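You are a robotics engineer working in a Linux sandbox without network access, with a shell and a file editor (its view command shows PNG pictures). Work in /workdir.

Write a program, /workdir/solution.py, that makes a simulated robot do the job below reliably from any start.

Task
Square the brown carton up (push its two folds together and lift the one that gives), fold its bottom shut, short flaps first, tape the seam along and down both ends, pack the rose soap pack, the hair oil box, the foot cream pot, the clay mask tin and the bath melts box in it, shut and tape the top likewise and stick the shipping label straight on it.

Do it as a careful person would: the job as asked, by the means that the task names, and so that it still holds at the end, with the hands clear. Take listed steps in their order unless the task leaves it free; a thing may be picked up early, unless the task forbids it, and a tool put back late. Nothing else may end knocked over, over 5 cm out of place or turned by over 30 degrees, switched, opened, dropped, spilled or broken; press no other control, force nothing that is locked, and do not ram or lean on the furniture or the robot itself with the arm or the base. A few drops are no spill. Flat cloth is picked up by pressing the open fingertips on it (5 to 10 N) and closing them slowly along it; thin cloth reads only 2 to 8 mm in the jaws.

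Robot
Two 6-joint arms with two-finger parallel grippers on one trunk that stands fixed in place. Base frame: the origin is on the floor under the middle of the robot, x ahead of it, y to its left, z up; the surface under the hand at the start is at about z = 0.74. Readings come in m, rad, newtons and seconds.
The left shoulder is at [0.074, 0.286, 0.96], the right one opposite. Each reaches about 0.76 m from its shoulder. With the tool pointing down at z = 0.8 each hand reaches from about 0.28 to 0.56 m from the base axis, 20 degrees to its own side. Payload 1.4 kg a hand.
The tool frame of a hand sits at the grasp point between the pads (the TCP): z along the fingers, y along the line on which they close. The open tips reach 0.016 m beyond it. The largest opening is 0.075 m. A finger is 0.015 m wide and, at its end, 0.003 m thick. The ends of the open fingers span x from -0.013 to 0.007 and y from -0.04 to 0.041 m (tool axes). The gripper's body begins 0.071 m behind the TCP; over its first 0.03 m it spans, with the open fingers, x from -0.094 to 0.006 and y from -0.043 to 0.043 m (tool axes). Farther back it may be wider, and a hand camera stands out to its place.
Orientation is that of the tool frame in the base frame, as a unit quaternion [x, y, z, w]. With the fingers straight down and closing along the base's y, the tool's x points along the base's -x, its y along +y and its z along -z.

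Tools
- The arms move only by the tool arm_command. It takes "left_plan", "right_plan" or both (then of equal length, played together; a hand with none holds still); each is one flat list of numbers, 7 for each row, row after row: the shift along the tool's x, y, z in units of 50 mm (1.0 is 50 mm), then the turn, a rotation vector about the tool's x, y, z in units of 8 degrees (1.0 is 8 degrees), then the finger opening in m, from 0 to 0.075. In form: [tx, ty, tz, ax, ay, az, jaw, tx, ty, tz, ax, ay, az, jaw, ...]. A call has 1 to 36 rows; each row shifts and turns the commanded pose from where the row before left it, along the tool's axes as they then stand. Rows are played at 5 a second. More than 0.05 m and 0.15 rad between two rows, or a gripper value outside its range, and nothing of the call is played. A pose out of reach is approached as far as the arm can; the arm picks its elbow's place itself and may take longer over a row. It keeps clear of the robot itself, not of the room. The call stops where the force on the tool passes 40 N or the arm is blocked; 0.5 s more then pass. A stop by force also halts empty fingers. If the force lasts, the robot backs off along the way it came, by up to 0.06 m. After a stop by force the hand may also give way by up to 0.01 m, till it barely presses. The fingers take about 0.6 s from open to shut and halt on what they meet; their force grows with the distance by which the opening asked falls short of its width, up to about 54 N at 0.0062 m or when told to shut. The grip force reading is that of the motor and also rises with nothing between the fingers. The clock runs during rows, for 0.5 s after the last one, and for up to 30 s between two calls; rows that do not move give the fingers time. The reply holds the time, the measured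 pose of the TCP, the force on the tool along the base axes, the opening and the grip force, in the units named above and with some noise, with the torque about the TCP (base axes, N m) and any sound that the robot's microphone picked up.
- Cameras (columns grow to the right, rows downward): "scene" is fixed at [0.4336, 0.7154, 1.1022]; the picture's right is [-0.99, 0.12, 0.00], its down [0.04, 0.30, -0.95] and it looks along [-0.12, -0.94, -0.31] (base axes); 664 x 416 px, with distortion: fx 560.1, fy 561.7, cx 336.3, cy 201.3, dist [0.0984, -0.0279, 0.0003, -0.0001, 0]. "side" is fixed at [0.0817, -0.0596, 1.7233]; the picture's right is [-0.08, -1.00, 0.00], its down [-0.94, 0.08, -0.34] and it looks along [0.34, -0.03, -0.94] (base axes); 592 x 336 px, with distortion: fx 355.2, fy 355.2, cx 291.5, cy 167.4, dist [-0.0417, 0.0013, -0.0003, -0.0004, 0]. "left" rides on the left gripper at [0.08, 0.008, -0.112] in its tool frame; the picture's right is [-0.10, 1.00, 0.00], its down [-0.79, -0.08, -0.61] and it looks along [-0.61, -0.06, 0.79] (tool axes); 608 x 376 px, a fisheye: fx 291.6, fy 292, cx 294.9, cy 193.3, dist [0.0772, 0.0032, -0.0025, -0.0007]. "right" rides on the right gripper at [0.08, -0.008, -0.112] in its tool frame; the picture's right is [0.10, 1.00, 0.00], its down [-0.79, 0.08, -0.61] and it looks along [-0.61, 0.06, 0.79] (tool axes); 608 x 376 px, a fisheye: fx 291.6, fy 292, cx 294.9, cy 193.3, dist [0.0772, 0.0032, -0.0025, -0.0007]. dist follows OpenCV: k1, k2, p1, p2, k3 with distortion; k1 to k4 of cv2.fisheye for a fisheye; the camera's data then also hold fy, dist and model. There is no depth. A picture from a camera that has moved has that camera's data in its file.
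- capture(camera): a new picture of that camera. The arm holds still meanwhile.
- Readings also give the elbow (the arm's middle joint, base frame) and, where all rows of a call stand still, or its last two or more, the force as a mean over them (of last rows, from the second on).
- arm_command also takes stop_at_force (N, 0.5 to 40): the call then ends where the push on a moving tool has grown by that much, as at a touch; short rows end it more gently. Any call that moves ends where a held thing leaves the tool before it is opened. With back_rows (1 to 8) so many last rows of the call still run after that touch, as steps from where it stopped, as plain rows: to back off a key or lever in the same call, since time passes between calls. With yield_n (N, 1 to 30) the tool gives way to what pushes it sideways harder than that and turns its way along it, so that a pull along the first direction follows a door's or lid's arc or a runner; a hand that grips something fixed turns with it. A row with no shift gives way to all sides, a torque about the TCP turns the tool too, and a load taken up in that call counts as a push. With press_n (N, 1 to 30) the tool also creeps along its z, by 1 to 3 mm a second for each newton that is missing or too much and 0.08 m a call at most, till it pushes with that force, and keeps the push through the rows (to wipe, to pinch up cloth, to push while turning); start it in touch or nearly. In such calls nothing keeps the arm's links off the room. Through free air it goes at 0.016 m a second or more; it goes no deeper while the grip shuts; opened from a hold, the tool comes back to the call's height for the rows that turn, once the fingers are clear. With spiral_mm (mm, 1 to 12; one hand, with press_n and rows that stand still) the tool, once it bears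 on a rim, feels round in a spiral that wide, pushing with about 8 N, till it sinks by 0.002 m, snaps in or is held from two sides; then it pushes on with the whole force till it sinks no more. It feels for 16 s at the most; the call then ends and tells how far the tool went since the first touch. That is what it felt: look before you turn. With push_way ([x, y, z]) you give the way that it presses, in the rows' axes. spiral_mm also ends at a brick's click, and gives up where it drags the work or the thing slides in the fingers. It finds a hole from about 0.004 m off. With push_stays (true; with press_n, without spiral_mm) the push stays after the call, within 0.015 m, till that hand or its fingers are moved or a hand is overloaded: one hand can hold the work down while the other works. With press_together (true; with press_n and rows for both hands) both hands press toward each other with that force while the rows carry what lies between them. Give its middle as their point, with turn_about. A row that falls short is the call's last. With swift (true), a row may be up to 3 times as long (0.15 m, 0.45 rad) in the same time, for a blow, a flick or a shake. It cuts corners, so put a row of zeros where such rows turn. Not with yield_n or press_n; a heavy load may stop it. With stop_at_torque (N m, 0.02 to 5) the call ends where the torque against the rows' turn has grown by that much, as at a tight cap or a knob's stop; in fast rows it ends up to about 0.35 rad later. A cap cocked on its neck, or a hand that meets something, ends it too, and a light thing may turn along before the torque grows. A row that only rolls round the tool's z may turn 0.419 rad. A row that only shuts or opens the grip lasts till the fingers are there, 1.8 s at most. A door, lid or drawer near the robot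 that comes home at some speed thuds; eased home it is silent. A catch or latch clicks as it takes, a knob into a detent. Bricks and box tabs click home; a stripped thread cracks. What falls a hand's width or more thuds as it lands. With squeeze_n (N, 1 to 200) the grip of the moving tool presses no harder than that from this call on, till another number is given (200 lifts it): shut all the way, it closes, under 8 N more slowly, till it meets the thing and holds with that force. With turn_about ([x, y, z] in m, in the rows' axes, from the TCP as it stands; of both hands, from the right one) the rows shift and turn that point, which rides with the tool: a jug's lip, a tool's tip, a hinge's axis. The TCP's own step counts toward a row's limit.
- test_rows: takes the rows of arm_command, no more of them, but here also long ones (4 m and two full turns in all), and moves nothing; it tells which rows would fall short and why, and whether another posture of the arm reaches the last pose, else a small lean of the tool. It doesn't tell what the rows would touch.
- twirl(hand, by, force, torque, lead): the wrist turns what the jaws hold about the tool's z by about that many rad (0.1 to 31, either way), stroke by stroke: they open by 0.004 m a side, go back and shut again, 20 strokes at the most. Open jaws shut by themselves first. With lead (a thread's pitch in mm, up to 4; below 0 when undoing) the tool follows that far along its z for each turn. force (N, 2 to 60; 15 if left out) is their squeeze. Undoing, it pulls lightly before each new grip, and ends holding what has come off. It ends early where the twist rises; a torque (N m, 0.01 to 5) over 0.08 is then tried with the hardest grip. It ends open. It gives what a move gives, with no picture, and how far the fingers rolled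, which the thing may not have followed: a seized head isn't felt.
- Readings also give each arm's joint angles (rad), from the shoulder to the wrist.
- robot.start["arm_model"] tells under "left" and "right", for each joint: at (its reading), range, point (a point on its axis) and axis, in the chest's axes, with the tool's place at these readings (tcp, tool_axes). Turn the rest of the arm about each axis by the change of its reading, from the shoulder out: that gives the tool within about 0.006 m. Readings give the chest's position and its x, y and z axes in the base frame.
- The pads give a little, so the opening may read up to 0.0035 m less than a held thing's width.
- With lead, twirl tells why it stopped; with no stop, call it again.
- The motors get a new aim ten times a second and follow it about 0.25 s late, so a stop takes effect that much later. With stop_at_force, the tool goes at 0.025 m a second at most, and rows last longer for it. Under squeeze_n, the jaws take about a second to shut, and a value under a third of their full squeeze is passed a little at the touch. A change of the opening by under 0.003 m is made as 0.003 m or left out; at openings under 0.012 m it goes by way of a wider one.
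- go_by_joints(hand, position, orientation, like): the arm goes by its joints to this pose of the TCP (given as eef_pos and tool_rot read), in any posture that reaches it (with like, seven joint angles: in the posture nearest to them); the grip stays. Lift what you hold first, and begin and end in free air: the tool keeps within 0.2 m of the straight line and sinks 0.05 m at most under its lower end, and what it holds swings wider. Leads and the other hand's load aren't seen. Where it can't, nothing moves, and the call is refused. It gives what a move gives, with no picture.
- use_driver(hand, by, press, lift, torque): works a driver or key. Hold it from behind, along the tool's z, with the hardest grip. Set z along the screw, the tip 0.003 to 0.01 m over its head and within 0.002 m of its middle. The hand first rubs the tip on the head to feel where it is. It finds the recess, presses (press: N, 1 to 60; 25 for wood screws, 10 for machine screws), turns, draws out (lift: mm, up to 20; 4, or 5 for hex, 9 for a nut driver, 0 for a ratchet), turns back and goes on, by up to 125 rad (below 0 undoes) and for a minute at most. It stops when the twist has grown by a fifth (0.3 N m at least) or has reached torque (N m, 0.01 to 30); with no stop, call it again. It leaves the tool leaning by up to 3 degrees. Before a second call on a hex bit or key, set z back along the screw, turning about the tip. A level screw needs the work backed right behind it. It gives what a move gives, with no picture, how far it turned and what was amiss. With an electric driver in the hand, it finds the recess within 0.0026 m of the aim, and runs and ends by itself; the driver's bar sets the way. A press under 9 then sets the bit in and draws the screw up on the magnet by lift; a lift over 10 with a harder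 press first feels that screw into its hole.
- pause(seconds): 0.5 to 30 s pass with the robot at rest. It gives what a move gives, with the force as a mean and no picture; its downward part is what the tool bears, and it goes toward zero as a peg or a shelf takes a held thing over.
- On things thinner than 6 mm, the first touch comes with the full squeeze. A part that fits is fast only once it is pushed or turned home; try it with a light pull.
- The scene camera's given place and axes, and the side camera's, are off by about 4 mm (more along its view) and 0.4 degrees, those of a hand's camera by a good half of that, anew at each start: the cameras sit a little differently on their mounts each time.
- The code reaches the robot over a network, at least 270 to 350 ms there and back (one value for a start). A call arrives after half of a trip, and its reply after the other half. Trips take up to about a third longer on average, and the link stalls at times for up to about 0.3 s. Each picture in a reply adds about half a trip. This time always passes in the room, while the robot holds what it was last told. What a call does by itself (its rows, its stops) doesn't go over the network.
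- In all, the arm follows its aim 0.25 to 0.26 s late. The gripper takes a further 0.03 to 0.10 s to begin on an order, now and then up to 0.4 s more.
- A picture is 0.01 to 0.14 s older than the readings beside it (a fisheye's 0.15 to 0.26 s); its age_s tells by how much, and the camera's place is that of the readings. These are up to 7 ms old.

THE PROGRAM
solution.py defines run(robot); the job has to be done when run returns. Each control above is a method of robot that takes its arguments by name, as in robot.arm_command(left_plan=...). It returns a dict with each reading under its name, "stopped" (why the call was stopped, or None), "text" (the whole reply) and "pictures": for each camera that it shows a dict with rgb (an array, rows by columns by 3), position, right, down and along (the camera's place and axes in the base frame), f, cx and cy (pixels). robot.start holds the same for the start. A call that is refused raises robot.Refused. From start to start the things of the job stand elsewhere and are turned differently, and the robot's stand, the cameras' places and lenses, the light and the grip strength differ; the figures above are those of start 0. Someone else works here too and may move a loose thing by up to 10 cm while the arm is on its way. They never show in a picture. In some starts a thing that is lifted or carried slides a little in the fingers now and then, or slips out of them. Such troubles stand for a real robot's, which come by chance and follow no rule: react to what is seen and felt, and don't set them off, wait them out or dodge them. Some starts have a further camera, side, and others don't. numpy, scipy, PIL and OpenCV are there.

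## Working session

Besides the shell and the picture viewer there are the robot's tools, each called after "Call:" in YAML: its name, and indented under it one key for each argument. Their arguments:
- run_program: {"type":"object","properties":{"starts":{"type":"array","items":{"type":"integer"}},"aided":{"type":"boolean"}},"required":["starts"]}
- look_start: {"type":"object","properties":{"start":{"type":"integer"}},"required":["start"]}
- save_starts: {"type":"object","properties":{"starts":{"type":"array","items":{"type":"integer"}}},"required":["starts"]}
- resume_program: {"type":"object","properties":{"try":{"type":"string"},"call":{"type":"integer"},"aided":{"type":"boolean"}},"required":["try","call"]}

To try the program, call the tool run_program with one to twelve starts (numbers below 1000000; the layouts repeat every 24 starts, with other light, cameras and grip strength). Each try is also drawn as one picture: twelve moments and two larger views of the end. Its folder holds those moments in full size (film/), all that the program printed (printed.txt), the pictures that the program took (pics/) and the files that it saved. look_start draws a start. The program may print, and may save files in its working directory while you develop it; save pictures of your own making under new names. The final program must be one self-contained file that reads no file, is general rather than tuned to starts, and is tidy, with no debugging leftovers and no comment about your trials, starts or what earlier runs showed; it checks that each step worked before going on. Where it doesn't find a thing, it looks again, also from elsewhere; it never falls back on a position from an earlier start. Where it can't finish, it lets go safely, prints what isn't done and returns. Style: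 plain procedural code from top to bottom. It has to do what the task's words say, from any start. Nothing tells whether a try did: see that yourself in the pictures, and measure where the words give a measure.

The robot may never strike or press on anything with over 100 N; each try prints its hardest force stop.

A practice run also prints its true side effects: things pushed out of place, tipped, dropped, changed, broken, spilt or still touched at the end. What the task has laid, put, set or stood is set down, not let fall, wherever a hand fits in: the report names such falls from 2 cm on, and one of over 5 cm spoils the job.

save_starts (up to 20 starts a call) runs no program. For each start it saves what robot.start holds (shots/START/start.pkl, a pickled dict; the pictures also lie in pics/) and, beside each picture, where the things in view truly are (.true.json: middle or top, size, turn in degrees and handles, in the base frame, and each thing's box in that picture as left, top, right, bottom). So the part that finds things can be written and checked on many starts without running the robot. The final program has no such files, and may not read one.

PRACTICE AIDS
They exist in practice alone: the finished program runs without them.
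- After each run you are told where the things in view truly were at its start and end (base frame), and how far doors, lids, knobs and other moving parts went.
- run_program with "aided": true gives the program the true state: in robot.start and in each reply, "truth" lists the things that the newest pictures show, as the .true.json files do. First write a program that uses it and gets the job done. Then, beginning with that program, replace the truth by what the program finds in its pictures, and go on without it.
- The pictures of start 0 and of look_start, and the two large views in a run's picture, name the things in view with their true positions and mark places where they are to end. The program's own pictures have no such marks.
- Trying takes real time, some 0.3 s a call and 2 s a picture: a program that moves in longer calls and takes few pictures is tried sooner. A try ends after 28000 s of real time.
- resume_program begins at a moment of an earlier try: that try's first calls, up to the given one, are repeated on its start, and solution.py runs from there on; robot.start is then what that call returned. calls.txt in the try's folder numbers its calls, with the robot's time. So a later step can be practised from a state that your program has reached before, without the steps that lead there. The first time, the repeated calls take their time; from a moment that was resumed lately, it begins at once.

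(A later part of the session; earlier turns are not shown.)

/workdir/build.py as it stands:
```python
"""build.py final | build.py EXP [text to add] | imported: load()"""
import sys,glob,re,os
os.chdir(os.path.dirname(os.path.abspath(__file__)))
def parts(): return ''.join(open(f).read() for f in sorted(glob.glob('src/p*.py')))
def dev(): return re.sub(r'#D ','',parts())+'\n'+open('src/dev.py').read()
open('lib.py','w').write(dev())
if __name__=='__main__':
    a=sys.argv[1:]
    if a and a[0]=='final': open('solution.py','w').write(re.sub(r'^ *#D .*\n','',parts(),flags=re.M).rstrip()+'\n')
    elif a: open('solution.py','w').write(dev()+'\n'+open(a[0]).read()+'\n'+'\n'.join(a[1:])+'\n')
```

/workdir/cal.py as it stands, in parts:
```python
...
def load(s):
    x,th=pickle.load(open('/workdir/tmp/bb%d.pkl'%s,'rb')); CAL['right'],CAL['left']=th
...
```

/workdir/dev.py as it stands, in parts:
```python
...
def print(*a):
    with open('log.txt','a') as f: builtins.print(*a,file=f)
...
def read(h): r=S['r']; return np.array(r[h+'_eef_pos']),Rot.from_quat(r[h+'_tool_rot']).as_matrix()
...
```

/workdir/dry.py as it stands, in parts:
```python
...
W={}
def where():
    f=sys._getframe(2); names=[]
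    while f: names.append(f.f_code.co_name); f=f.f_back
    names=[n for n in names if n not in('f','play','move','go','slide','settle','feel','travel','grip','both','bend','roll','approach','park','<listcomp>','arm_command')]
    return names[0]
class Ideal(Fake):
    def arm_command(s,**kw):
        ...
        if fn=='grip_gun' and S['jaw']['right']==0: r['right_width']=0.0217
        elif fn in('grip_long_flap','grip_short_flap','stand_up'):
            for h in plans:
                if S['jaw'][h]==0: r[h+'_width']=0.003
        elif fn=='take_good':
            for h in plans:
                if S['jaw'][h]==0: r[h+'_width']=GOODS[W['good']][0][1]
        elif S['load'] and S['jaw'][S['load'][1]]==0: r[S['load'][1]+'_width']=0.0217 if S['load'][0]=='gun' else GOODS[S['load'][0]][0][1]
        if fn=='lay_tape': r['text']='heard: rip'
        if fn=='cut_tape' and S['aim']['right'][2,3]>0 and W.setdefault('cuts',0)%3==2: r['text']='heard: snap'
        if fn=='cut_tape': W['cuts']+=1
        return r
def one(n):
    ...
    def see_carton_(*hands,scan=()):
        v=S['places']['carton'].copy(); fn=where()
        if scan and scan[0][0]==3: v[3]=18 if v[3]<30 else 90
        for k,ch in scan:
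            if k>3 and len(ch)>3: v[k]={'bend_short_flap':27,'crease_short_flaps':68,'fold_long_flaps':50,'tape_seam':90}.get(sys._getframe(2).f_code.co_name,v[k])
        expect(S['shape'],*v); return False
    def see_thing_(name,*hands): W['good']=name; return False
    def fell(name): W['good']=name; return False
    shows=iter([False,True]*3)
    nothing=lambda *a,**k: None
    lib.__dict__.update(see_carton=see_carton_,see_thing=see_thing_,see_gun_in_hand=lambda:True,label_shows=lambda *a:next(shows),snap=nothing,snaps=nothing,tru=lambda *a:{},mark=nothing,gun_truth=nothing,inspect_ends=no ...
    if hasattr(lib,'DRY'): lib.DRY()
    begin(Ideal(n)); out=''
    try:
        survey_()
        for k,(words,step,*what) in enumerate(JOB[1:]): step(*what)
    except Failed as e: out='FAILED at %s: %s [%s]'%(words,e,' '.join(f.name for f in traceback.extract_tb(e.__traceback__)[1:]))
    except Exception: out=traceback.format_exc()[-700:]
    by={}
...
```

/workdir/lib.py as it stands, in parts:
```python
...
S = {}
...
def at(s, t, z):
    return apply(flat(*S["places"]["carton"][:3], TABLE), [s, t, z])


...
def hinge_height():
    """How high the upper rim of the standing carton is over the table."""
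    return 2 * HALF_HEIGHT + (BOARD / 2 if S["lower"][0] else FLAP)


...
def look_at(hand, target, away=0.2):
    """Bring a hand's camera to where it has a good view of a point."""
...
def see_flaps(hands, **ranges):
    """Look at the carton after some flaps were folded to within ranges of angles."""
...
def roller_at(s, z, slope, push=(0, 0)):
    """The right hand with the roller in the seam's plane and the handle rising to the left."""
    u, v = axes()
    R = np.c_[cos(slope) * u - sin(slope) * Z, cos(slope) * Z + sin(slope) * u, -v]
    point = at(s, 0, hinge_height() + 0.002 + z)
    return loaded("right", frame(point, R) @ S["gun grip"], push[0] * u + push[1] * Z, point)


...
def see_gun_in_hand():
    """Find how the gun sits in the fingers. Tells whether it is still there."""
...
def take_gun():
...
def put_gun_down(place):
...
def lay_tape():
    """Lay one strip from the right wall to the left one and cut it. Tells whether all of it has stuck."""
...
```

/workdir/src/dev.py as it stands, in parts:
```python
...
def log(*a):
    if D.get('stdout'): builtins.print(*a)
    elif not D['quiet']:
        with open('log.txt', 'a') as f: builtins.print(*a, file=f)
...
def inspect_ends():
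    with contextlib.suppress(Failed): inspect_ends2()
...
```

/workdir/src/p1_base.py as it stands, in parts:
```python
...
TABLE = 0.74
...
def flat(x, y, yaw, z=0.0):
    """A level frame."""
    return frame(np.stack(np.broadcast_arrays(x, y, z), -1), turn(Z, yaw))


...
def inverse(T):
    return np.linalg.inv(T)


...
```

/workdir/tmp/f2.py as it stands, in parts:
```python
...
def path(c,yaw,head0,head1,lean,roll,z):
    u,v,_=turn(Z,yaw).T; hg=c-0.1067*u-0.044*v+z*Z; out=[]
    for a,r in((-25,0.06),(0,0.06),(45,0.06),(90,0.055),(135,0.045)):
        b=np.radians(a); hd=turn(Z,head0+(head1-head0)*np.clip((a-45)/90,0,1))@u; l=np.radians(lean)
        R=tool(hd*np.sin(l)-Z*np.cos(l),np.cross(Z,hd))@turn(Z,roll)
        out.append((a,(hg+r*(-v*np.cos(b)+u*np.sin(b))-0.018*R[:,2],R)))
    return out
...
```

```bash
cd /workdir && python3 - <<'E'
s=open('dry.py').read()
s=s.replace("'tape_seam':90}","'tape_seam':90,'hold_seam':90}")
s=s.replace("""        if fn=='lay_tape': r['text']='heard: rip'
        if fn=='cut_tape' and S['aim']['right'][2,3]>0 and W.setdefault('cuts',0)%3==2: r['text']='heard: snap'
        if fn=='cut_tape': W['cuts']+=1
""","""        if fn in('lay_tape','tape_right_wall','along_lid','tape_left_wall'): r['text']='heard: rip'
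        if fn=='cut_tape' and W.setdefault('cuts',0)%4==3: r['text']='heard: snap'
        if fn=='cut_tape': W['cuts']+=1
""")
s=s.replace("'bend','roll',","'bend','roll','roll_on_wall',")
s=s.replace("gun_truth=nothing,","gun_truth=nothing,wall_truth=nothing,")
open('dry.py','w').write(s)
E
python3 build.py; OMP_NUM_THREADS=1 timeout 550 python3 dry.py 0 9 20 21 23 7; cat src/p3_motion.py
```

```text
0 t=986  | crack_open l:cream0; stand_up lframe0; let_flap_go arms24; fold_short_flaps arms7; crease_short_flaps arms13; lay_good rspare8; grip_long_flap lframe-7; lay_label arms24
9 t=996  | fold_short_flaps arms8; crease_short_flaps arms13; take_good rspare8; lay_label arms24
20 t=1058  | fold_short_flaps arms9; crease_short_flaps arms14; let_gun_go rroom-1; take_good rspare4; pack_good rspare5; cut_tape arms23
21 t=995  | crack_open l:mask0; fold_short_flaps arms9; crease_short_flaps arms14; let_gun_go rroom-3; take_good rspare8; cut_tape arms24; lay_label arms25
23 t=1098  | crack_open l:mask-7; lean_over l:mask-4; stand_up lspare0; fold_short_flaps arms19; fold_far_flap rspare10; lay_label arms23
7 t=1048  | crack_open l:cream-4; fold_short_flaps arms8; crease_short_flaps arms14; take_good rspare8; lay_label arms24
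# -------------------------------------------------------------------- motion

def joints(hand):
    reading = S["reading"]
    T = frame(reading[hand + "_eef_pos"],
              Rotation.from_quat(reading[hand + "_tool_rot"]).as_matrix())
    return solve_arm(hand, T)[0]


def pose(hand):
    return true_chain(hand, joints(hand))[0]


def width(hand):
    return S["reading"][hand + "_width"]


def force(hand):
    return np.array(S["reading"][hand + "_force"])


def rebase(hand):
    """Take the place where the arm stands as the place where it is told to be."""
    S["sent"][hand] = chain(hand, joints(hand))[0]
    S["aim"][hand] = pose(hand)
    S["trim"][hand] = np.zeros(6)


def note(reply):
    S["reading"] = reply
    S["heard"] += [line for line in reply["text"].splitlines() if line.startswith("heard")]


def after_stop(moving):
    """A stop makes both arms give up their aims. One that was at rest takes its own up again."""
    for hand in HANDS:
        S["sent"][hand] = chain(hand, joints(hand))[0]
    for hand in HANDS:
        if hand not in moving and apart(S["aim"][hand], pose(hand))[0] > 0.005:
            move(**{hand: S["aim"][hand]})


def false_alarm(why, hands):
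    """A flap that slides in the fingers is not lost, a stretched arm misreads its force,
    and a row that falls a little short is good enough."""
    if not why:
        return max(map(float, re.findall(r"short by ([\d.]+) m", S["reading"]["text"])), default=1) < 0.013
    if "left the tool" in why:
        return S["load"] is None
    return "its limit" in why and any(solve_arm(hand, pose(hand))[1] < 0.025 for hand in hands)


def play(paths, **options):
    """Run through joint readings, row by row. Tells whether all rows were played."""
    done, total, alarms = 0, len(next(iter(paths.values()))), 0
    while done < total:
        rows = {}
        for hand, path in paths.items():
            q = np.array(path[done:done + 35])
            q += S["trim"][hand] + giving(hand, q, *S["weight"][hand])
            poses = list(chain(hand, np.clip(q, LOWEST + 0.005, HIGHEST - 0.005))[0])
            rows[hand + "_plan"] = []
            for T in poses:
                step = inverse(S["sent"][hand]) @ T
                shift = step[:3, 3] / 0.05
                spin = Rotation.from_matrix(step[:3, :3]).as_rotvec(degrees=True) / 8
                shift, spin = (v / max(1, np.linalg.norm(v) / 0.995) for v in (shift, spin))
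                rows[hand + "_plan"] += [*shift.tolist(), *spin.tolist(), S["jaw"][hand]]
                S["sent"][hand] = S["sent"][hand] @ nudge(np.r_[shift * 0.05, spin * 8])
        note(S["robot"].arm_command(**rows, **options))
        why = S["reading"]["stopped"] or ""
        #D keep_move(paths, done)
        if not why and "out of reach" not in S["reading"]["text"]:
            done += len(poses)
        elif false_alarm(why, paths) and alarms < (3 if why else 10):
            alarms += 1
            row = int(re.search(r"row (\d+)", (why or S["reading"]["text"]) + " row 1")[1])
            done += max(1, min(len(poses) - 1, row - bool(why)))
            if why:
                after_stop(paths)
            else:
                S["sent"].update({hand: chain(hand, joints(hand))[0] for hand in paths})
        else:
            for hand in paths:
                rebase(hand)
            if why:
                after_stop(paths)
            if "left the tool" in why:
                raise Slipped("a thing has slipped from the fingers")
            return False
    return True


def move(left=None, right=None, step=0.025, **options):
    """Move one hand or both in straight lines through a pose or a list of poses."""
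    ways = {hand: np.reshape(way, (-1, 4, 4))
            for hand, way in zip(HANDS, (left, right)) if way is not None}
    dense = {hand: [] for hand in ways}
    for goals in zip(*ways.values()):
        sizes = np.array([apart(S["aim"][h], T) for h, T in zip(ways, goals)])
        rows = int((sizes / [step, min(6, step * 400)]).max()) + 1
        for hand, T in zip(ways, goals):
            dense[hand] += [blend(S["aim"][hand], T, (k + 1) / rows) for k in range(rows)]
            S["aim"][hand] = T
    paths = {}
    for hand, poses in dense.items():
        q, room = joints_for(hand, np.array(poses))
        #D check_path(hand, q, room)
        if room.min() < -0.25:
            for each in ways:
                rebase(each)
            raise Failed("a place is out of reach of the %s arm" % hand)
        paths[hand] = np.clip(q, LOWEST, HIGHEST)
    return play(paths, **options)


def settle(*hands, within=0.0015):
    """In free air, trim the joints' aims until the hands are where they should be."""
    for _ in range(2):
        paths = {}
        for hand in hands:
            distance, angle = apart(pose(hand), S["aim"][hand])
            if distance > within or angle > 1.2:
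                q = joints_for(hand, S["aim"][hand])[0]
                trim = S["trim"][hand] + 0.8 * (q - joints(hand))
                S["trim"][hand] = np.clip(trim, -0.04, 0.04)
                paths[hand] = [q, q]
        if paths:
            play(paths)


def go(hand, way, **options):
    """Move in straight lines to a free place and arrive there exactly."""
    done = move(**{hand: way}, **options)
    if done:
        settle(hand)
    return done


def slide(hand, by, **options):
    return move(**{hand: shifted(S["aim"][hand], by)}, **options)


def touch(hand, point, R, spot=(0, 0), push=None):
    """The pose that puts a spot of the fingers' end on a point, and makes it push."""
    T = tip_at(point, R, *spot)
    return T if push is None else loaded(hand, T, push, point)


def reaching(hand, point, R, spot=(0, 0), push=None):
    """As touch, but leaning about the line of the fingertips as far as the reach asks."""
    leans = np.arange(-40, 41)
    options = turn(R[:, 1], leans) @ R
    room = joints_for(hand, tip_at(point, options, *spot))[1]
    best = np.argmax(np.minimum(room, 0.1) - 0.001 * np.abs(leans))
    return touch(hand, point, options[best], spot, push)


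def feel(hand, way, push=7):
    """Go along a way until something is touched. Tells whether it was."""
    return not slide(hand, way, step=0.005, stop_at_force=push)


def grip(hand, opening, squeeze=200):
    S["jaw"][hand] = opening
    note(S["robot"].arm_command(**{hand + "_plan": [0.0] * 6 + [opening]}, squeeze_n=squeeze))
    if S["reading"]["stopped"]:
        rebase(hand)
        after_stop([hand])


def carry(hand, balls=None, newtons=0.0, middle=Z):
    """Note what a hand holds: its balls, its weight and its middle in the tool frame."""
    S["held"][hand], S["weight"][hand] = balls, (newtons * Z, middle)


def wait(seconds):
    note(S["robot"].pause(seconds=seconds))


def joint_line(hand, a, b):
    """Postures from a to b, close enough together to be rows."""
    steps = np.diff(chain(hand, np.linspace(a, b, 21))[0], axis=0)
    shift = np.linalg.norm(steps[:, :3, 3], axis=1).max()
    spin = np.linalg.norm(steps[:, :3, :3], axis=(1, 2)).max() / np.sqrt(2)
    rows = max(20 * shift / 0.035, 20 * spin / 0.135, np.abs(b - a).max() / 0.13)
    return np.linspace(a, b, int(rows) + 2)[1:]


def plan(hand, start, goal, opening, skip):
    """Corner postures of a free way, found by growing a tree from each end."""
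    ends = np.array([start, goal])
    tight = clearance(hand, ends, opening, skip) - 0.003

    def free(a, b):
        q = joint_line(hand, a, b)
        needed = (tight + 0.04 * cdist(q, ends)).min(1)
        return (clearance(hand, q, opening, skip) > np.minimum(needed, 0.025)).all()

    def way_back(tree, k):
        return [] if k is None else [tree[k][0]] + way_back(tree, tree[k][1])

    def nearest(tree, q):
        return int(cdist([q], [node for node, _ in tree]).argmin())

    random = np.random.default_rng(0)
    trees = [[(start, None)], [(goal, None)]]
    way = [start, goal] if free(start, goal) else None
    for k in range(1500):
        if way:
            break
        mine, theirs = trees[k % 2], trees[1 - k % 2]
        middle = start + (goal - start) * random.random() - [0, 0.15, 0.1, 0, 0, 0]
        sample = np.clip(random.normal(middle, 0.3 + k / 1500), LOWEST + 0.05, HIGHEST - 0.05)
        sample[2] = max(sample[2], 0.4)
        i = nearest(mine, sample)
        towards = sample - mine[i][0]
        q = mine[i][0] + towards * min(1, random.uniform(0.1, 0.8) / np.linalg.norm(towards))
        if free(mine[i][0], q):
            mine.append((q, i))
            j = nearest(theirs, q)
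            if free(q, theirs[j][0]):
                way = way_back(mine, len(mine) - 1)[::-1] + way_back(theirs, j)
                way = way[::-1] if k % 2 else way
    if not way:
        raise Failed("no free way for the %s arm" % hand)
    corners = [0]
    while corners[-1] < len(way) - 1:
        i = corners[-1]
        corners.append(next(j for j in range(len(way) - 1, i, -1)
                            if j == i + 1 or free(way[i], way[j])))
    return [way[i] for i in corners]


def travel(hand, goal, opening=None, skip=(), exact=True):
    """Go round everything to a pose in free air."""
    end, room = joints_for(hand, goal)
    if room < -0.1:
        raise Failed("a place is out of reach of the %s arm" % hand)
    widest = max(width(hand), S["jaw"][hand], opening or 0)
    if opening is not None:
        S["jaw"][hand] = opening
    for _ in range(3):
        start = joints_for(hand, S["aim"][hand])[0]
        corners = plan(hand, start, np.clip(end, LOWEST, HIGHEST), widest, skip)
        path = [q for a, b in zip(corners, corners[1:]) for q in (*joint_line(hand, a, b), b)]
        S["aim"][hand] = goal
        #D log("travel", hand, len(corners), "corners", len(path), "rows")
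        if play({hand: path}):
            if exact:
                settle(hand)
            return
        slide(hand, 0.02 * Z)
    raise Failed("the %s arm is held up on its way" % hand)


def park(hand):
    """Take a hand out of the way and out of the pictures."""
    T = frame([0.24, 0.42 * SIDE[hand], 1.03], pointing([0.3, 0.1 * SIDE[hand], -1], -X))
    if apart(S["aim"][hand], T)[0] > 0.02:
        travel(hand, T, exact=False)


def begin(robot):
    S.clear()
    S.update(robot=robot, reading=robot.start, heard=[], things={}, room=[], places={},
             sent={}, aim={}, trim={}, mount={}, fixed={}, white={}, load=None, shape=None,
             fault=dict.fromkeys(robot.start["pictures"], np.zeros(6)),
             jaw=dict.fromkeys(HANDS, OPEN), held=dict.fromkeys(HANDS),
             weight=dict.fromkeys(HANDS, (0 * Z, Z)))
    S["fault"].update(left=USUAL_FAULT, right=USUAL_FAULT)
    for hand in HANDS:
        rebase(hand)
        S["mount"][hand] = inverse(pose(hand)) @ given_frame(robot.start["pictures"][hand])
```

```bash
cd /workdir && cat r.sh on.sh exp/r.py lg.sh; cat > tmp/x2.py <<'E'
def a():
    take_gun(); whole=lay_tape(); see_gun_in_hand(); put_gun_down(S["places"]["gun"]); log("   whole",whole); inspect_ends()
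    look_at("left", at(0, 0, hinge_height()))
    see_flaps(("left",), near=(35, 91), far=(35, 91))
E
python3 build.py exp/r.py "FROM='095';MARK='ready5';STEPS=dict(a=lambda:a())" "$(cat tmp/x2.py)"
```

```text
#!/bin/bash
# r.sh FROM MARK "name=step,..."
cd /workdir; python3 build.py exp/r.py "FROM='$1';MARK='$2';STEPS=dict($3)"
#!/bin/bash
# on.sh FROM MARK UPTO [rest of the current step as a list of functions]
cd /workdir; python3 build.py exp/on.py "FROM='$1';MARK='$2';UPTO=$3;FIRST=[$4]"
import glob
def run(robot):
    restore(robot, glob.glob('/workdir/runs/%s_start%d' % (FROM, start_no()))[0], MARK)
    try:
        for name, step in STEPS.items(): step(); mark(name)
    except Failed as e: log('FAILED', e)
    finally: save_pics()
#!/bin/bash
# lg.sh NNN [grep -v pattern]
cd /workdir; for d in $(ls -d runs/$1*); do echo "## $d"; grep -v "] hardest press\|calibrate\|^found\|^travel\|STOPPED touch${2:+\|$2}" $d/log.txt | awk '/^     true/{sub(/^ +true/," T"); printf "%s",$0;next}{printf "\n%s",$0}' | tr -s ' ' | cut -c1-${W:-190} | tail -${N:-200}; echo; grep -A22 Traceback $d/printed.txt | tail -6; done
```

Call:
resume_program:
  try: "095_start21"
  call: 268
  aided: true

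```text
start 21: the program ran to its end; ended at 774 s after 126 calls; force stops 0; side effects: none; picture: runs/103_start21/film.png
truly, at the start (base frame, m): brown carton middle [0.425, -0.055, 0.742], turned -90.0 degrees; rose soap pack middle [0.282, 0.244, 0.754], turned -91.0 degrees; brown carton inside top [0.383, -0.055, 0.818], turned -90.0 degrees; hair oil box middle [0.371, 0.323, 0.757], turned -178.0 degrees; foot cream pot middle [0.379, 0.224, 0.759], turned 116.0 degrees; clay mask tin middle [0.375, 0.123, 0.754], turned 92.0 degrees; bath melts box middle [0.611, 0.04, 0.758], turned -162.0 degrees; shipping label middle [0.54, 0.215, 0.815], turned -90.0 degrees; brown carton left bottom flap middle [0.343, -0.025, 0.748], turned to 0.0 degrees (shut 90.0, open 0.0); brown carton front bottom flap middle [0.339, -0.055, 0.742], turned to 0.0 degrees (shut 90.0, open 0.0); purple face cloth middle [0.352, 0.485, 0.768], its own corners [[0.375, 0.597, 0.743], [0.41, 0.48, 0.745], [0.318, 0.37, 0.743], [0.416, 0.502, 0.786]], 21% lying open; brown carton back bottom flap middle [0.339, -0.205, 0.751], turned to 0.0 degrees (shut 90.0, open 0.0); brown carton left wall middle [0.425, -0.025, 0.748], turned to 2.0 degrees (shut 90.0, open 0.0); brown carton right bottom flap middle [0.343, -0.235, 0.744], turned to -0.0 degrees (shut 90.0, open 0.0); brown carton back wall middle [0.425, -0.205, 0.751], turned to 178.0 degrees (shut 90.0, open 0.0); brown carton left top flap middle [0.507, -0.025, 0.748], turned to 0.0 degrees (shut 90.0, open 0.0)
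truly, at the end (base frame, m): brown carton middle [0.273, 0.035, 0.864], turned -93.0 degrees; rose soap pack middle [0.282, 0.246, 0.754], turned -89.0 degrees; brown carton inside top [0.35, 0.031, 0.906], turned -93.0 degrees; hair oil box middle [0.371, 0.323, 0.757], turned -178.0 degrees; foot cream pot middle [0.379, 0.224, 0.759], turned 116.0 degrees; clay mask tin middle [0.408, 0.164, 0.754], turned 96.0 degrees; bath melts box middle [0.611, 0.04, 0.758], turned -162.0 degrees; shipping label middle [0.54, 0.215, 0.815], turned -90.0 degrees; brown carton right bottom flap middle [0.346, -0.037, 0.91], turned to 87.1 degrees (shut 90.0, open 0.0); brown carton front bottom flap middle [0.303, 0.034, 0.936], turned to 51.4 degrees (shut 90.0, open 0.0); brown carton back bottom flap middle [0.397, 0.029, 0.936], turned to 50.7 degrees (shut 90.0, open 0.0); brown carton right wall middle [0.344, -0.075, 0.864], turned to 90.0 degrees (shut 90.0, open 0.0); brown carton left bottom flap middle [0.353, 0.1, 0.91], turned to 87.0 degrees (shut 90.0, open 0.0); brown carton back wall middle [0.427, 0.027, 0.864], turned to 90.0 degrees (shut 90.0, open 0.0); brown carton right top flap middle [0.344, -0.075, 0.782], turned to 0.3 degrees (shut 90.0, open 0.0); brown carton left wall middle [0.355, 0.138, 0.864], turned to 90.0 degrees (shut 90.0, open 0.0)
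truly, parts that move: brown carton left bottom flap turns from 90 (shut) to 0 (open) degrees: 0 at the start, 0 to 90 on the way, 87 at the end; brown carton front bottom flap turns from 90 (shut) to 0 (open) degrees: 0 at the start, 0 to 90.3 on the way, 51.4 at the end; brown carton back bottom flap turns from 90 (shut) to 0 (open) degrees: 0 at the start, 0 to 90.3 on the way, 50.7 at the end; brown carton left wall turns from 90 (shut) to 0 (open) degrees: 2 at the start, 2 to 92.4 on the way, 90 at the end; brown carton right bottom flap turns from 90 (shut) to 0 (open) degrees: -0 at the start, -0 to 90 on the way, 87.1 at the end; brown carton back wall turns from 90 (shut) to 0 (open) degrees: 178 at the start, 87.6 to 178 on the way, 90 at the end; brown carton left top flap turns from 90 (shut) to 0 (open) degrees: 0 at the start, 0 to 1.1 on the way, 0.8 at the end; brown carton right wall turns from 90 (shut) to 0 (open) degrees: 87.4 at the start, 87.4 to 92.4 on the way, 90 at the end
```

```bash
cd /workdir; ls runs | tail -3; N=150 W=170 ./lg.sh 103
```

```text
101_start21
102_start21
103_start21
## runs/103_start21

 seen gun [ 0.609 -0.335 40.998] 0.62 err 139 52 yaw -0.0
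 in hand [ 0.002 -0. -0.002 0.135 1.155 -0.507] 0.51
 [288] roll 128 -56 97 at 127 3 -55 dr 1 -2 -1 F 3 2 -4 r 0
 [289] roll 122 -56 97 at 123 0 -56 dr 1 -2 -1 F 4 2 -3 r 0
 [290] roll 123 -56 97 at 119 0 -56 dr 1 -2 0 F 1 -1 -6 r 0
 [291] roll 119 -56 97 at 94 -3 -56 dr 1 0 -1 F 8 2 -4 r 0
 [292] roll 105 -44 97 at 90 -1 -45 dr 1 1 0 F 9 1 -4 r 0
 [293] roll 105 -32 97 at 90 1 -31 dr 1 0 -1 F 6 -1 -7 r 0
 [294] roll 105 -19 97 at 89 0 -19 dr 1 0 -1 F 4 0 -6 r 1
 [295] roll 105 -8 97 at 88 0 -8 dr 1 0 -1 F 4 1 -7 r 2
 [296] roll 105 2 96 at 93 4 5 dr 1 -2 -3 F 4 0 -6 r 2
 [297] roll 116 13 94 at 123 2 15 dr -3 -4 -4 F -3 -2 -6 r 2
 [298] roll 116 13 94 at 116 0 10 dr -3 -4 -3 F 4 2 -2 r 2
 [299] roll 106 15 92 at 102 -2 13 dr 0 -3 -1 F 4 2 -1 r 2
 [300] roll 106 15 92 at 110 1 16 dr -3 -3 -1 F -4 -2 -7 r 2
 [301] roll 100 12 90 at 93 -21 -5 dr 2 3 -1 F 4 2 -2 r 2
 [302] roll 86 12 88 at 91 -13 -4 dr -1 9 -1 F 3 0 -1 r 2
 [303] roll 73 12 86 at 89 -6 -3 dr -7 13 -1 F 5 2 -2 r 2
 [304] roll 60 12 84 at 86 -5 0 dr -13 15 -1 F 7 1 -2 r 2
 [305] roll 46 12 82 at 79 -1 3 dr -15 15 -1 F 9 1 -2 r 2
 [306] roll 33 12 80 at 71 0 8 dr -15 15 -1 F 9 1 -1 r 2
 [307] roll 20 12 78 at 62 -5 9 dr -15 15 -1 F 8 2 -1 r 2
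[307] half t=613 | l 323 -95 922 F -1 1 17 w50.3 | r 401 -175 1115 F 6 -5 -1 w21.8 T ('left ', -145, 1) ('back ', -33, 74) 
holder [(0.025, 33, array([ -0.02, 0.8 , 1. , -50. ])), (0.025, 24, array([ -0.02, 1.3 , 1. , -25. ])), (0.025, 15, array([ -0.02, 1.3 , 1. , -25. ]))]
 [311] roll 10 12 74 at -19 -9 -11 dr -9 15 -1 F 1 2 -2 r 2
 [312] roll 0 12 69 at -24 -13 -14 dr -3 15 -1 F 2 2 -1 r 2
 [313] heard: snap
 [313] roll -9 12 65 at -27 -11 -13 dr 3 15 -1 F 0 1 -2 r 2
 [314] roll -18 12 61 at -28 -7 -14 dr 9 15 -1 F 1 0 -2 r 2
 [315] roll -27 12 57 at -28 -2 -11 dr 9 15 -1 F 0 0 -2 r 2
 [316] roll -37 12 53 at -32 4 -5 dr 5 13 -1 F 3 1 0 r 2
 [317] roll -46 12 49 at -43 7 -1 dr 3 9 -1 F 5 0 -2 r 2
 [318] roll -56 12 45 at -67 6 -7 dr 9 5 -1 F 1 0 -1 r 2
 [319] roll -66 12 41 at -68 4 -5 dr 10 2 -1 F 2 -1 -1 r 2
 [320] roll -75 12 37 at -71 0 -3 dr 8 2 -1 F 4 1 -2 r 2
 [321] roll -85 12 33 at -79 -1 1 dr 4 3 -1 F 7 -1 -2 r 2
== end5 at call 321 t=639 T ('left ', -293, 20) ('right', -81, 39) bB=52 fB=56 lB=87 rB=87
[327] held -1.1 t=651 | l 414 -105 917 F 2 -2 1 w0.0 | r 251 18 1052 F 2 -4 -2 w21.8 T ('left ', -298, 23) ('right', -86, 41) bB=52 fB=55 lB=87 rB=87
[329] held -7.6 t=653 | l 416 -97 899 F 2 -1 1 w0.0 | r 250 19 1052 F 1 -3 -2 w21.8 T ('left ', -298, 23) ('right', -86, 41) bB=52 fB=55 lB=87 rB=87
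[331] held -9.2 t=655 | l 408 -97 894 F 6 -4 0 w0.0 | r 250 19 1052 F 2 -4 -3 w21.8 T ('right', -86, 41) ('back ', -198, 109) bB=52 fB=55 lB=87 rB=87
 [333] roll -92 12 33 at -91 1 2 dr 3 3 -1 F 5 1 -1 r 2
 [334] roll -100 12 33 at -100 2 2 dr 3 2 -1 F 6 -1 -3 r 2
 [335] roll -124 10 33 at -119 3 12 dr 0 0 -2 F 4 -1 -6 r 2
 [336] roll -124 10 33 at -121 1 12 dr -2 -1 -4 F 5 -2 -6 r 2
 [337] roll -124 -14 33 at -108 -6 4 dr -8 3 -10 F 1 2 3 r 2
 [338] roll -124 -14 33 at -110 -4 3 dr -14 6 -15 F 5 0 1 r 2
 [339] roll -124 -14 33 at -111 -4 2 dr -15 8 -15 F 6 0 1 r 2
 [340] roll -111 -14 33 at -98 -3 1 dr -15 10 -15 F -4 2 -1 r 2
 [341] roll -105 -14 33 at -80 -10 5 dr -15 15 -15 F -3 1 -3 r 2
 [342] roll -105 -22 33 at -76 -6 -1 dr -15 15 -15 F -1 0 -2 r 2
 [343] roll -105 -30 33 at -74 -6 -4 dr -15 15 -15 F -1 0 1 r 2
 [344] roll -105 -43 33 at -70 -8 -5 dr -15 15 -15 F -1 3 4 r 2
 [345] roll -105 -56 33 at -63 -14 -6 dr -15 15 -15 F 0 1 5 r 2
 [346] roll -124 -40 33 at -94 -11 -3 dr -15 15 -15 F 8 2 0 r 2
 [347] roll -124 -40 33 at -95 -11 -3 dr -15 15 -15 F 7 2 1 r 2
 [348] roll -124 -40 33 at -95 -11 -4 dr -15 15 -15 F 7 1 1 r 2
 [349] roll -105 -40 33 at -64 -24 -2 dr -15 15 -15 F -3 1 -3 r 2
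 [350] roll -105 -48 33 at -61 -23 -3 dr -15 15 -15 F 0 0 2 r 2
 [351] roll -105 -59 33 at -56 -25 -5 dr -15 15 -15 F -4 3 3 r 2
 [352] roll -124 -40 33 at -101 7 -12 dr -15 15 -15 F 8 -3 2 r 2
 [353] roll -124 -40 33 at -102 7 -12 dr -15 15 -15 F 7 -2 2 r 2
 [354] roll -124 -40 33 at -102 7 -12 dr -15 15 -15 F 6 -2 2 r 2
 [355] roll -105 -40 33 at -68 -5 -8 dr -15 15 -15 F -5 2 -4 r 2
 [356] roll -105 -48 33 at -65 -4 -12 dr -15 15 -15 F -1 -1 1 r 2
 [357] roll -105 -59 33 at -61 -6 -13 dr -15 15 -15 F -1 1 3 r 2
 [358] roll -105 -52 36 at -70 -7 -18 dr -15 15 -15 F -1 3 1 r 2
 [359] roll -105 -52 44 at -66 -5 -25 dr -15 15 -15 F -1 2 1 r 2
 [360] roll -105 -52 50 at -64 -2 -33 dr -15 15 -15 F -1 3 2 r 2
 [361] roll -105 -52 55 at -64 -2 -40 dr -15 15 -15 F -1 2 1 r 2
 [362] roll -105 -52 60 at -65 0 -45 dr -15 15 -15 F -1 1 -1 r 2
 [363] roll -105 -52 65 at -67 3 -52 dr -15 13 -15 F -2 1 -1 r 2 T ('right', -98, 24) ('back ', -196, 115) bB=52 fB=83
 [365] roll -132 -46 45 at -119 8 -40 dr -15 9 -15 F 5 -1 -1 r 2
 [366] roll -132 -46 45 at -121 5 -39 dr -15 5 -15 F 0 3 0 r 2
 [367] roll -132 -46 45 at -122 2 -39 dr -15 4 -15 F 0 3 0 r 2
 in hand [ 0.007 -0.001 -0.002 0.24 -11.851 -0.514] 0.40
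[382] laid t=741 | l 241 414 1029 F 1 1 1 w9.9 | r 440 -439 765 F -1 2 0 w21.8
 whole False
choose right view [0.06 0.03 0.4 ] ease 0.029
choose left viewing [ 0. 0. 35.] ease 0.028
 seen [ 0.37 -0.163 -56.751 83.757 67.228 77.086 88.891 87.111] 0.21 err 20 -194 yaw 36.2 sh 90 bB=50 fB=51 lB=87 rB=87
 searched [ 0.351 0.035 -92.577 88.917 48.673 86.125 84.309 85.433] 0.81 err 1 4 yaw 0.4 sh 90 bB=50 fB=51 lB=87 rB=87
== a5 at call 394 t=772 
```

```bash
cd /workdir && ls runs/102_start21 runs/095_start21 | head -60; cat tmp/x1.py; N=60 W=170 ./lg.sh 102; grep -n "" runs/095_start21/log.txt | sed -n '/== ready5/,/== 5/p' | cut -c1-190
```

```text
runs/095_start21:
calls.txt
film
film.png
log.txt
mark_0.pkl
mark_1.pkl
mark_10.pkl
mark_11.pkl
mark_12.pkl
mark_13.pkl
mark_14.pkl
mark_2.pkl
mark_3.pkl
mark_4.pkl
mark_5.pkl
mark_6.pkl
mark_7.pkl
mark_8.pkl
mark_9.pkl
mark_crack2.pkl
mark_ready15.pkl
mark_ready5.pkl
pics
pics.pkl
printed.txt
solution.py

runs/102_start21:
calls.txt
film
film.png
log.txt
mark_a5.pkl
moves.pkl
pics
pics.pkl
printed.txt
solution.py
def to_held():
    take_gun()
    end = HALF_LENGTH + BOARD
    side = end + ROLLER
    drift = np.zeros(3)
    go("right", [roller_at(side + 0.03, -0.02, 97), roller_at(side + 0.015, -0.075, 97)])
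    roll([(side + 0.005, -0.075, 97, 0, 0)], drift)
    for z, push in ((-0.075, 4), (-0.07, 7), (-0.05, 7), (-0.03, 7), (-0.015, 7), (-0.004, 6)):
        move(left=astride_seam(0, 22, 0.6 * push))
        roll([(side, z, 97, -push, 0)], drift)
    move(left=astride_seam(0, 20, 1))
    roll([(side - 0.002, -0.002, 97, -1, 0), (side - 0.004, 0.008, 95, -1, 0), (end, 0.012, 91, 0, 0),
          (end - 0.012, ROLLER, 87, 0, -3), (0.07, ROLLER, 82, 0, -7), (0.02, ROLLER, 78, 0, -7)], drift)
    slope, how = choose_holder()
    move(left=[astride_seam(0.01), astride_seam(0.04, s=-0.095)])
    park("left")
    roll([(s, ROLLER, np.interp(s, [-0.09, 0.02], [slope, 78]), 0, -7)
          for s in np.linspace(0.005, -0.09, 8)], drift)
    see_carton()
    travel("left", lid_holder(*how, 0.03), 0.0)
    move(left=lid_holder(*how, 0, -22 * Z), step=0.01)
    S['x'] = (slope, how, drift); show('held'); gun_truth()
def st(tag=''):
    log('   [%d]' % D['n'], tag, 'at', *np.round(1000 * roller_place()).astype(int), 'F', *np.round(force('right') @ turn(Z, S['places']['carton'][2])).astype(int), 'rips', rips())
def to_down():
    slope, how, drift = S['x']; side = HALF_LENGTH + BOARD + ROLLER
    roll([(-0.098, ROLLER, slope, 0, -7)], drift); st(); drift[0] = 0
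    roll([(-side - 0.006, 0.012, slope, 0, 0), (-side - 0.006, -0.012, slope, 0, 0)], drift); st(); snap('scene')
    for z, push in ((-0.013, 3), (-0.014, 7), (-0.025, 8), (-0.038, 8), (-0.05, 8)):
        move(left=lid_holder(*how, 0, -22 * Z - 0.6 * push * axes()[0]))
        roll([(-side, z, slope, push, 0)], drift); st()
    snap('scene')
def to_view():
    slope, how, drift = S['x']; side = HALF_LENGTH + BOARD + ROLLER
    move(left=lid_holder(*how, 0, -22 * Z))
    roll([(-side - 0.003, -0.05, slope, 0, 0)], drift); st(); snap('scene')
    move(left=lid_holder(*how, 0.04)); st(); snap('scene')
    u, v = axes()
    def view(a, b, c, d): 
        p = at(-0.13 - a, b, hinge_height() + c); w = unit(turn(Z, d) @ -v)
        return [frame(p, pointing(-Z + 0.25 * w, -w))]
    how2, room = choose('left', view, grid([0, 0.03], [0.1, 0.13], [-0.03, 0, 0.03], [0, 20, 40, 60]), 0.075)
    log(how2, room)
    travel('left', view(*how2)[0], 0.075); snap('left'); st(); tru()
def probe(seq):
    side = HALF_LENGTH + BOARD + ROLLER
    park('left'); st(); tru()
    for d, z, slope in seq:
        go('right', roller_at(-side - d, z, slope), step=0.008); st('%d %d %d' % (d * 1000, z * 1000, slope)); snap('scene'); log('     true', D['truth'].get('brown carton left wall', {}).get('centre'))
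        if 'snap' in ''.join(S['heard']): break
    move(right=[roller_at(-side - 0.035, z, slope), roller_at(-side - 0.06, 0.05, slope)], step=0.01); st()
    snap('scene'); tru()
YAW=[0]
def roller_at(s, z, slope, push=(0, 0)):
    u, v = axes()
    R = turn(Z, YAW[0]) @ np.c_[cos(slope) * u - sin(slope) * Z, cos(slope) * Z + sin(slope) * u, -v]
    point = at(s, 0, hinge_height() + 0.002 + z)
    return loaded("right", frame(point, R) @ S["gun grip"], push[0] * u + push[1] * Z, point)
def down2(plan):
    slope, how, drift = S['x']; side = HALF_LENGTH + BOARD + ROLLER
    roll([(-0.098, ROLLER, slope, 0, -7)], drift); st(); drift[0] = 0
    roll([(-side - 0.006, 0.012, slope, 0, 0), (-side - 0.006, -0.012, slope, 0, 0)], drift); st()
    for z, push, yaw, sl in plan:
        YAW[0] = yaw
        move(left=lid_holder(*how, 0, -22 * Z - 0.6 * push * axes()[0]))
        roll([(-side, z, sl, push, 0)], drift); st('z %d p %d yaw %d sl %d' % (1000 * z, push, yaw, sl))
    snap('scene')
    move(left=lid_holder(*how, 0, -22 * Z))
    roll([(-side - 0.012, z, sl, 0, 0)], drift); st(); snap('scene')
    for d, z in ((0.03, -0.05), (0.04, -0.03), (0.05, -0.01), (0.06, 0.0)):
        roll([(-side - d, z, sl, 0, 0)], drift); st(); snap('scene')
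def down3(plan, hold=14):
    slope, how, drift = S['x']; side = HALF_LENGTH + BOARD + ROLLER
    move(left=lid_holder(*how, 0, -hold * Z)); show('held'); tru()
    see_carton('left')
    roll([(-0.098, ROLLER, slope, 0, -7)], drift); st(); drift[0] = 0
    roll([(-side - 0.006, 0.012, slope, 0, 0), (-side - 0.006, -0.012, slope, 0, 0)], drift); st()
    for z, push, sl in plan:
        move(left=lid_holder(*how, 0, -hold * Z - 0.6 * push * axes()[0]))
        roll([(-side, z, sl, push, 0)], drift); st('z %d p %d sl %d' % (1000 * z, push, sl)); snap('scene')
        log('     true', (1000 * apply(inverse(flat(*S['places']['carton'][:3])), D['truth']['brown carton left wall']['centre'])).round(), '%.3f' % ball_gap(arm_balls('left', joints('left')), arm_balls('right', joints('right'))))
        if 'snap' in ''.join(S['heard']): break
    move(left=lid_holder(*how, 0, -hold * Z))
    roll([(-side - 0.012, z, 33, 0, 0)], drift); st(); snap('scene')
    move(left=lid_holder(*how, 0.04)); park('left')
    for d, z in ((0.03, -0.03), (0.045, -0.01), (0.055, 0.01), (0.06, 0.025), (0.06, 0.04), (0.06, 0.055), (0.06, 0.07)):
        go('right', roller_at(-side - d, z, 33)); st()
    snap('scene'); tru()
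## runs/102_start21

[325] held t=650 | l 374 -68 923 F -1 5 22 w0.0 | r 240 26 1054 F 0 -2 4 w21.8 T [0.299, -0.208, 0.863] -52.0 tilt 90 sh 87
 seen [ 0.366 -0.151 -54.507 88.828 89.738 86.687 88.542 87.379] 0.33 err 4 14 yaw -2.5 sh 87
 searched [ 0.363 -0.149 -50.839 90.128 90.822 86.687 91.938 86.721] 0.47 err 2 16 yaw 1.2 sh 87
 [330] roll -98 12 at -130 12 -13 drift -1 -5 -2 F 1 0 -4 rips 11
 [330] at -130 12 -13 F 1 0 -4 rips 11
 [331] roll -126 12 at -137 5 2 drift 6 -8 4 F 4 -2 -5 rips 11
 [335] at -124 -2 -13 F 3 -2 -4 rips 11
 [337] z -13 p 2 sl 33 at -111 -4 -6 F 0 0 -4 rips 11 T [-96. -9. 863.] 0.035
 [340] z -25 p 2 sl 33 at -110 -3 -21 F 0 -1 -2 rips 11 T [-96. -9. 863.] 0.032
 [343] z -35 p 3 sl 33 at -109 -1 -33 F -3 -1 -2 rips 11 T [-96. -9. 863.] 0.032
 [346] z -45 p 4 sl 33 at -108 0 -43 F -4 -1 -2 rips 11 T [-96. -9. 863.] 0.033
 [349] z -55 p 5 sl 33 at -108 0 -52 F -3 0 -1 rips 12 T [-96. -9. 863.] 0.034
 [352] z -55 p 5 sl 40 at -106 4 -52 F -6 2 -4 rips 12 T [-96. -9. 863.] 0.025
 [355] z -52 p 5 sl 46 at -106 2 -51 F -8 3 -4 rips 12 T [-96. -9. 863.] 0.024
 [358] heard: snap
 [358] z -50 p 5 sl 52 at -107 2 -50 F -7 1 -2 rips 12 T [-95. -8. 863.] 0.023
 [361] roll -132 -50 at -133 -1 -66 drift 7 -6 -1 F 3 -2 -3 rips 12
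 [362] roll -132 -50 at -135 1 -61 drift 9 -7 5 F 0 -1 -6 rips 12
 [363] at -134 1 -55 F 1 1 -6 rips 12
 [369] at -155 4 -33 F 3 0 -4 rips 12
 [370] right hand out of reach, approached as far as the arm can: row 1 (row 1: the arm would meet the robot's body; short by 0.025 m and 0.0 rad)
 [370] at -155 4 -33 F 3 -1 -5 rips 12
 [371] right hand out of reach, approached as far as the arm can: row 1 (row 1: the arm would meet the robot's body; short by 0.029 m and 0.07 rad)
 [371] at -155 4 -32 F 2 0 -4 rips 12
 [372] right hand out of reach, approached as far as the arm can: row 1 (row 1: the arm would meet the robot's body; short by 0.027 m and 0.052 rad)
 [372] at -155 5 -32 F 3 -1 -4 rips 12
 [373] right hand out of reach, approached as far as the arm can: row 1 (row 1: the arm would meet the robot's body; short by 0.027 m and 0.052 rad)
 [373] at -155 5 -32 F 2 1 -4 rips 12
 [374] right hand out of reach, approached as far as the arm can: row 1 (row 1: the arm would meet the robot's body; short by 0.029 m and 0.052 rad)
 [374] at -155 5 -32 F 1 0 -4 rips 12
 [375] right hand out of reach, approached as far as the arm can: row 1 (row 1: the arm would meet the robot's body; short by 0.028 m and 0.052 rad)
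 [375] at -155 5 -32 F 2 0 -4 rips 12 T [0.306, -0.203, 0.864] -51.0 tilt 90 sh 87
== a5 at call 377 t=713 

138:== ready5 at call 268 t=550 
139:travel right 4 corners 30 rows
140:   seen gun [ 0.609 -0.334 41.057] 0.59 err 139 53 yaw 0.1
141:travel right 4 corners 30 rows
142:   in hand [ 0.002 -0.    -0.001  0.505 -0.543 -0.777] 0.61
143:   [305] roll 96 12 at 110 -2 8 drift -5 -3 -3 F 4 1 -1 rips 2
144:   [306] roll 70 12 at 106 -5 7 drift -11 0 -3 F 6 2 1 rips 3
145:   [307] roll 20 12 at 15 11 13 drift -8 -6 -3 F 3 1 5 rips 4
146:[307] half t=614 | l 322 -94 918 F 1 0 16 w50.3 | r 386 -161 1123 F 2 -2 5 w21.8
147:     true [0.315, -0.21, 0.864] -52.0 tilt 90 sh 87
148:     true stz 15 11 13
149:holder [(0.025, 33), (0.025, 24), (0.025, 15)]
150:travel left 2 corners 23 rows
151:   [311] roll 5 12 at -9 6 13 drift -2 -9 -3 F 2 1 5 rips 5
152:   [316] roll -62 12 at -54 -8 12 drift -4 -4 -3 F 3 0 5 rips 7
153:   [317] roll -76 12 at -69 -9 11 drift -9 2 -3 F 3 0 4 rips 8
154:   seen [  0.379  -0.164 -53.099  88.123  89.421  86.687  88.606  87.068] 0.79 err 2 2 yaw -1.1 sh 87
155:travel left 2 corners 23 rows
156:[324] held t=650 | l 381 -72 916 F 1 5 26 w0.0 | r 240 28 1054 F 0 -2 3 w21.8
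157:   [326] roll -125 14 at -144 11 4 drift -2 -3 3 F 3 -1 -5 rips 10
158:   [327] roll -125 14 at -137 5 11 drift 4 -6 5 F -4 2 -4 rips 10
159:[339] down t=669 | l 378 -73 915 F 2 1 24 w0.0 | r 229 47 996 F -5 6 -1 w21.8
160:     true [0.307, -0.217, 0.863] -52.0 tilt 90 sh 87
161:     true stz -112 0 -50
162:travel left 2 corners 23 rows
163:[347] steep 45 t=685 | l 238 411 1031 F 0 0 -1 w0.0 | r 238 36 1017 F 0 2 -5 w21.8
164:     true stz -130 0 -57 rips 11
165:[350] steep 55 t=689 | l 238 411 1031 F -1 0 0 w0.0 | r 256 13 1029 F 0 2 -4 w21.8
166:     true stz -130 1 -62 rips 11
167:[354] steep 65 t=694 | l 238 411 1031 F -1 -1 -1 w0.0 | r 274 -14 1035 F -1 1 -5 w21.8
168:     true stz -131 -2 -69 rips 11
169:[357] steep 75 t=698 | l 238 411 1031 F -1 0 0 w0.0 | r 295 -40 1043 F 0 1 -2 w21.8
170:     true stz -130 -1 -66 rips 11
171:   [359] heard: snap
172:[359] steep 85 t=700 | l 238 411 1031 F 0 -1 0 w0.0 | r 317 -68 1044 F 1 2 -2 w21.8
173:     true stz -129 0 -66 rips 11
174:   seen [  0.406  -0.196 -50.895  81.837  87.211  86.687  88.388  86.535] 0.65 err -6 15 yaw 0.1 sh 87
175:travel right 4 corners 36 rows
176:[371] laid t=724 | l 237 411 1031 F 0 0 -1 w0.0 | r 443 -436 762 F -1 0 4 w21.8
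177:   rips 11
178:travel left 2 corners 23 rows
179:travel left 2 corners 23 rows
180:choose right view [0.06 0.03 0.2 ] ease 0.031
181:travel right 4 corners 35 rows
182:travel right 2 corners 13 rows
183:choose left viewing [ 0.  0. 50.] ease 0.028
184:travel left 2 corners 23 rows
185:   seen [  0.41   -0.209 -51.196  88.985  89.132  83.531  89.09   79.13 ] 0.58 err -1 0 yaw -0.2 sh 87
186:== 5 at call 383 t=756 tape the bottom
```

```bash
cd /workdir && sed -n '/^def giving/,/^def apart/p' src/p1_base.py | head -70; grep -n "STIFF\|GIVE" src/*.py | head; cat off.py | head -40; cat > tmp/c1.py <<'E'
import sys; sys.path.insert(0,'/workdir')
from off import *
s,d=pickle.load(open('runs/103_start21/mark_end5.pkl','rb'))
S.update(s)
for sl,z,ss,push in ((97,-0.056,0.119,(-6,0)),(97,-0.01,0.119,(-6,0)),(80,0.012,0.05,(0,-6)),(33,0.012,-0.08,(0,-6)),(33,-0.05,-0.119,(6,0))):
    T=roller_at(ss,z,sl,push)
    lid = flat(*S["places"]["carton"][:3], TABLE + hinge_height() + 0.002)
    print(sl,push,np.round(1000*(inverse(lid) @ T @ inverse(S["gun grip"]))[:3, 3]))
print(S['places']['carton'])
E
python3 tmp/c1.py
```

```text
def giving(hand, q, force, point):
    """How far the soft joints give to a force on a point of the tool frame."""
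    T, places, axes = chain(hand, q)
    return np.cross(axes, apply(T, point)[..., None, :] - places) @ force / STIFFNESS


def loaded(hand, T, force, point):
    """The pose to ask of the soft joints so that at T a point pushes with a force."""
    q = joints_for(hand, T)[0]
    bent = q + giving(hand, q, force, apply(inverse(T), point))
    return T @ inverse(chain(hand, q)[0]) @ chain(hand, bent)[0]


src/p1_base.py:131:STIFFNESS = np.array([250, 280, 200, 16, 14.5, 8])
src/p1_base.py:222:    return np.cross(axes, apply(T, point)[..., None, :] - places) @ force / STIFFNESS
import sys,glob; sys.path[:0]=['/workdir','/workdir/tmp']
import lib; from lib import *; from fake import Fake; import model; from tools_m import montage
D['stdout']=1
def loadrun(k):
    d=sorted(glob.glob('runs/%s*'%k))[-1]; P,s=pickle.load(open(d+'/pics.pkl','rb')); n=int(d.split('start')[1]); S.clear(); S.update(s); S['shape']=globals().get(S.get('shape')); S['robot']=Fake(n%24); S['fault']=dict.fromkeys(HANDS,USUAL_FAULT) if k.startswith('045') else S['fault']; return [develop(p) for p in P],n
def overlay(pic,blocks,cover=(),s=1,im=None):
    if im is None: im=cv2.resize(pic['rgb'][:,:,::-1],None,fx=s,fy=s,interpolation=cv2.INTER_CUBIC); e=cv2.resize(cv2.morphologyEx(pic['free'],cv2.MORPH_GRADIENT,np.ones((2,2))),im.shape[1::-1]); im[e>0]=(255,255,0)
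    m=edge_marks(pic,blocks,cover)
    for p in (project(pic,mark_points(blocks,m))+0.5)*s-0.5: cv2.circle(im,tuple(np.round(p*8).astype(int).tolist()),10,(0,0,255),-1,cv2.LINE_AA,3)
    return im
def prep(n):
    P,s=pickle.load(open('tmp/prep%d.pkl'%n,'rb')); S.clear(); S.update(s); S['robot']=Fake(n%24); return P
def crops(pics,c,B,k,w=140,h=110,s=2,cover=()):
    sc=[in_view(p,c+grid([-.04,0,.04],[-.04,.04],[0]))[1].mean()**3/np.linalg.norm(p['eye']-c) for p in pics]; out=[]
    for i in np.argsort(sc)[::-1][:k]:
        p=pics[i]; x,y=project(p,c[None])[0].astype(int); x0=np.clip(x-w,0,p['rgb'].shape[1]-2*w); y0=np.clip(y-h,0,p['rgb'].shape[0]-2*h); out.append(overlay(p,B,cover,s=s)[s*y0:s*(y0+2*h),s*x0:s*(x0+2*w)])
    return out
def ortho(pics,z=TABLE,x=(0.1,0.95),y=(-0.8,0.6),r=0.0025):
    xs=np.arange(x[1],x[0],-r); ys=np.arange(y[1],y[0],-r); P=np.stack([*np.meshgrid(xs,ys,indexing='ij'),np.full((len(xs),len(ys)),z)],-1); st=[]
    for p in pics:
        (a,b),s=in_view(p,P); im=p['rgb'][a,b].astype(np.float32); im[~s]=np.nan; st.append(im)
    import warnings; warnings.simplefilter('ignore'); im=np.nan_to_num(np.nanmedian(st,0))[:,:,::-1].astype(np.uint8).copy()
    for v in np.arange(0.1,1,0.1): cv2.line(im,(0,int((x[1]-v)/r)),(12,int((x[1]-v)/r)),(0,0,255))
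    return im
97 (-6, 0) [ 34. -14. -41.]
97 (-6, 0) [ 35. -13.   6.]
80 (0, -6) [ 34. -25.  -9.]
33 (0, -6) [-110.    8.  -18.]
33 (6, 0) [-77. -21. -17.]
[  0.376  -0.168 -53.305  87.798  89.812  86.687  91.145  87.111]
```

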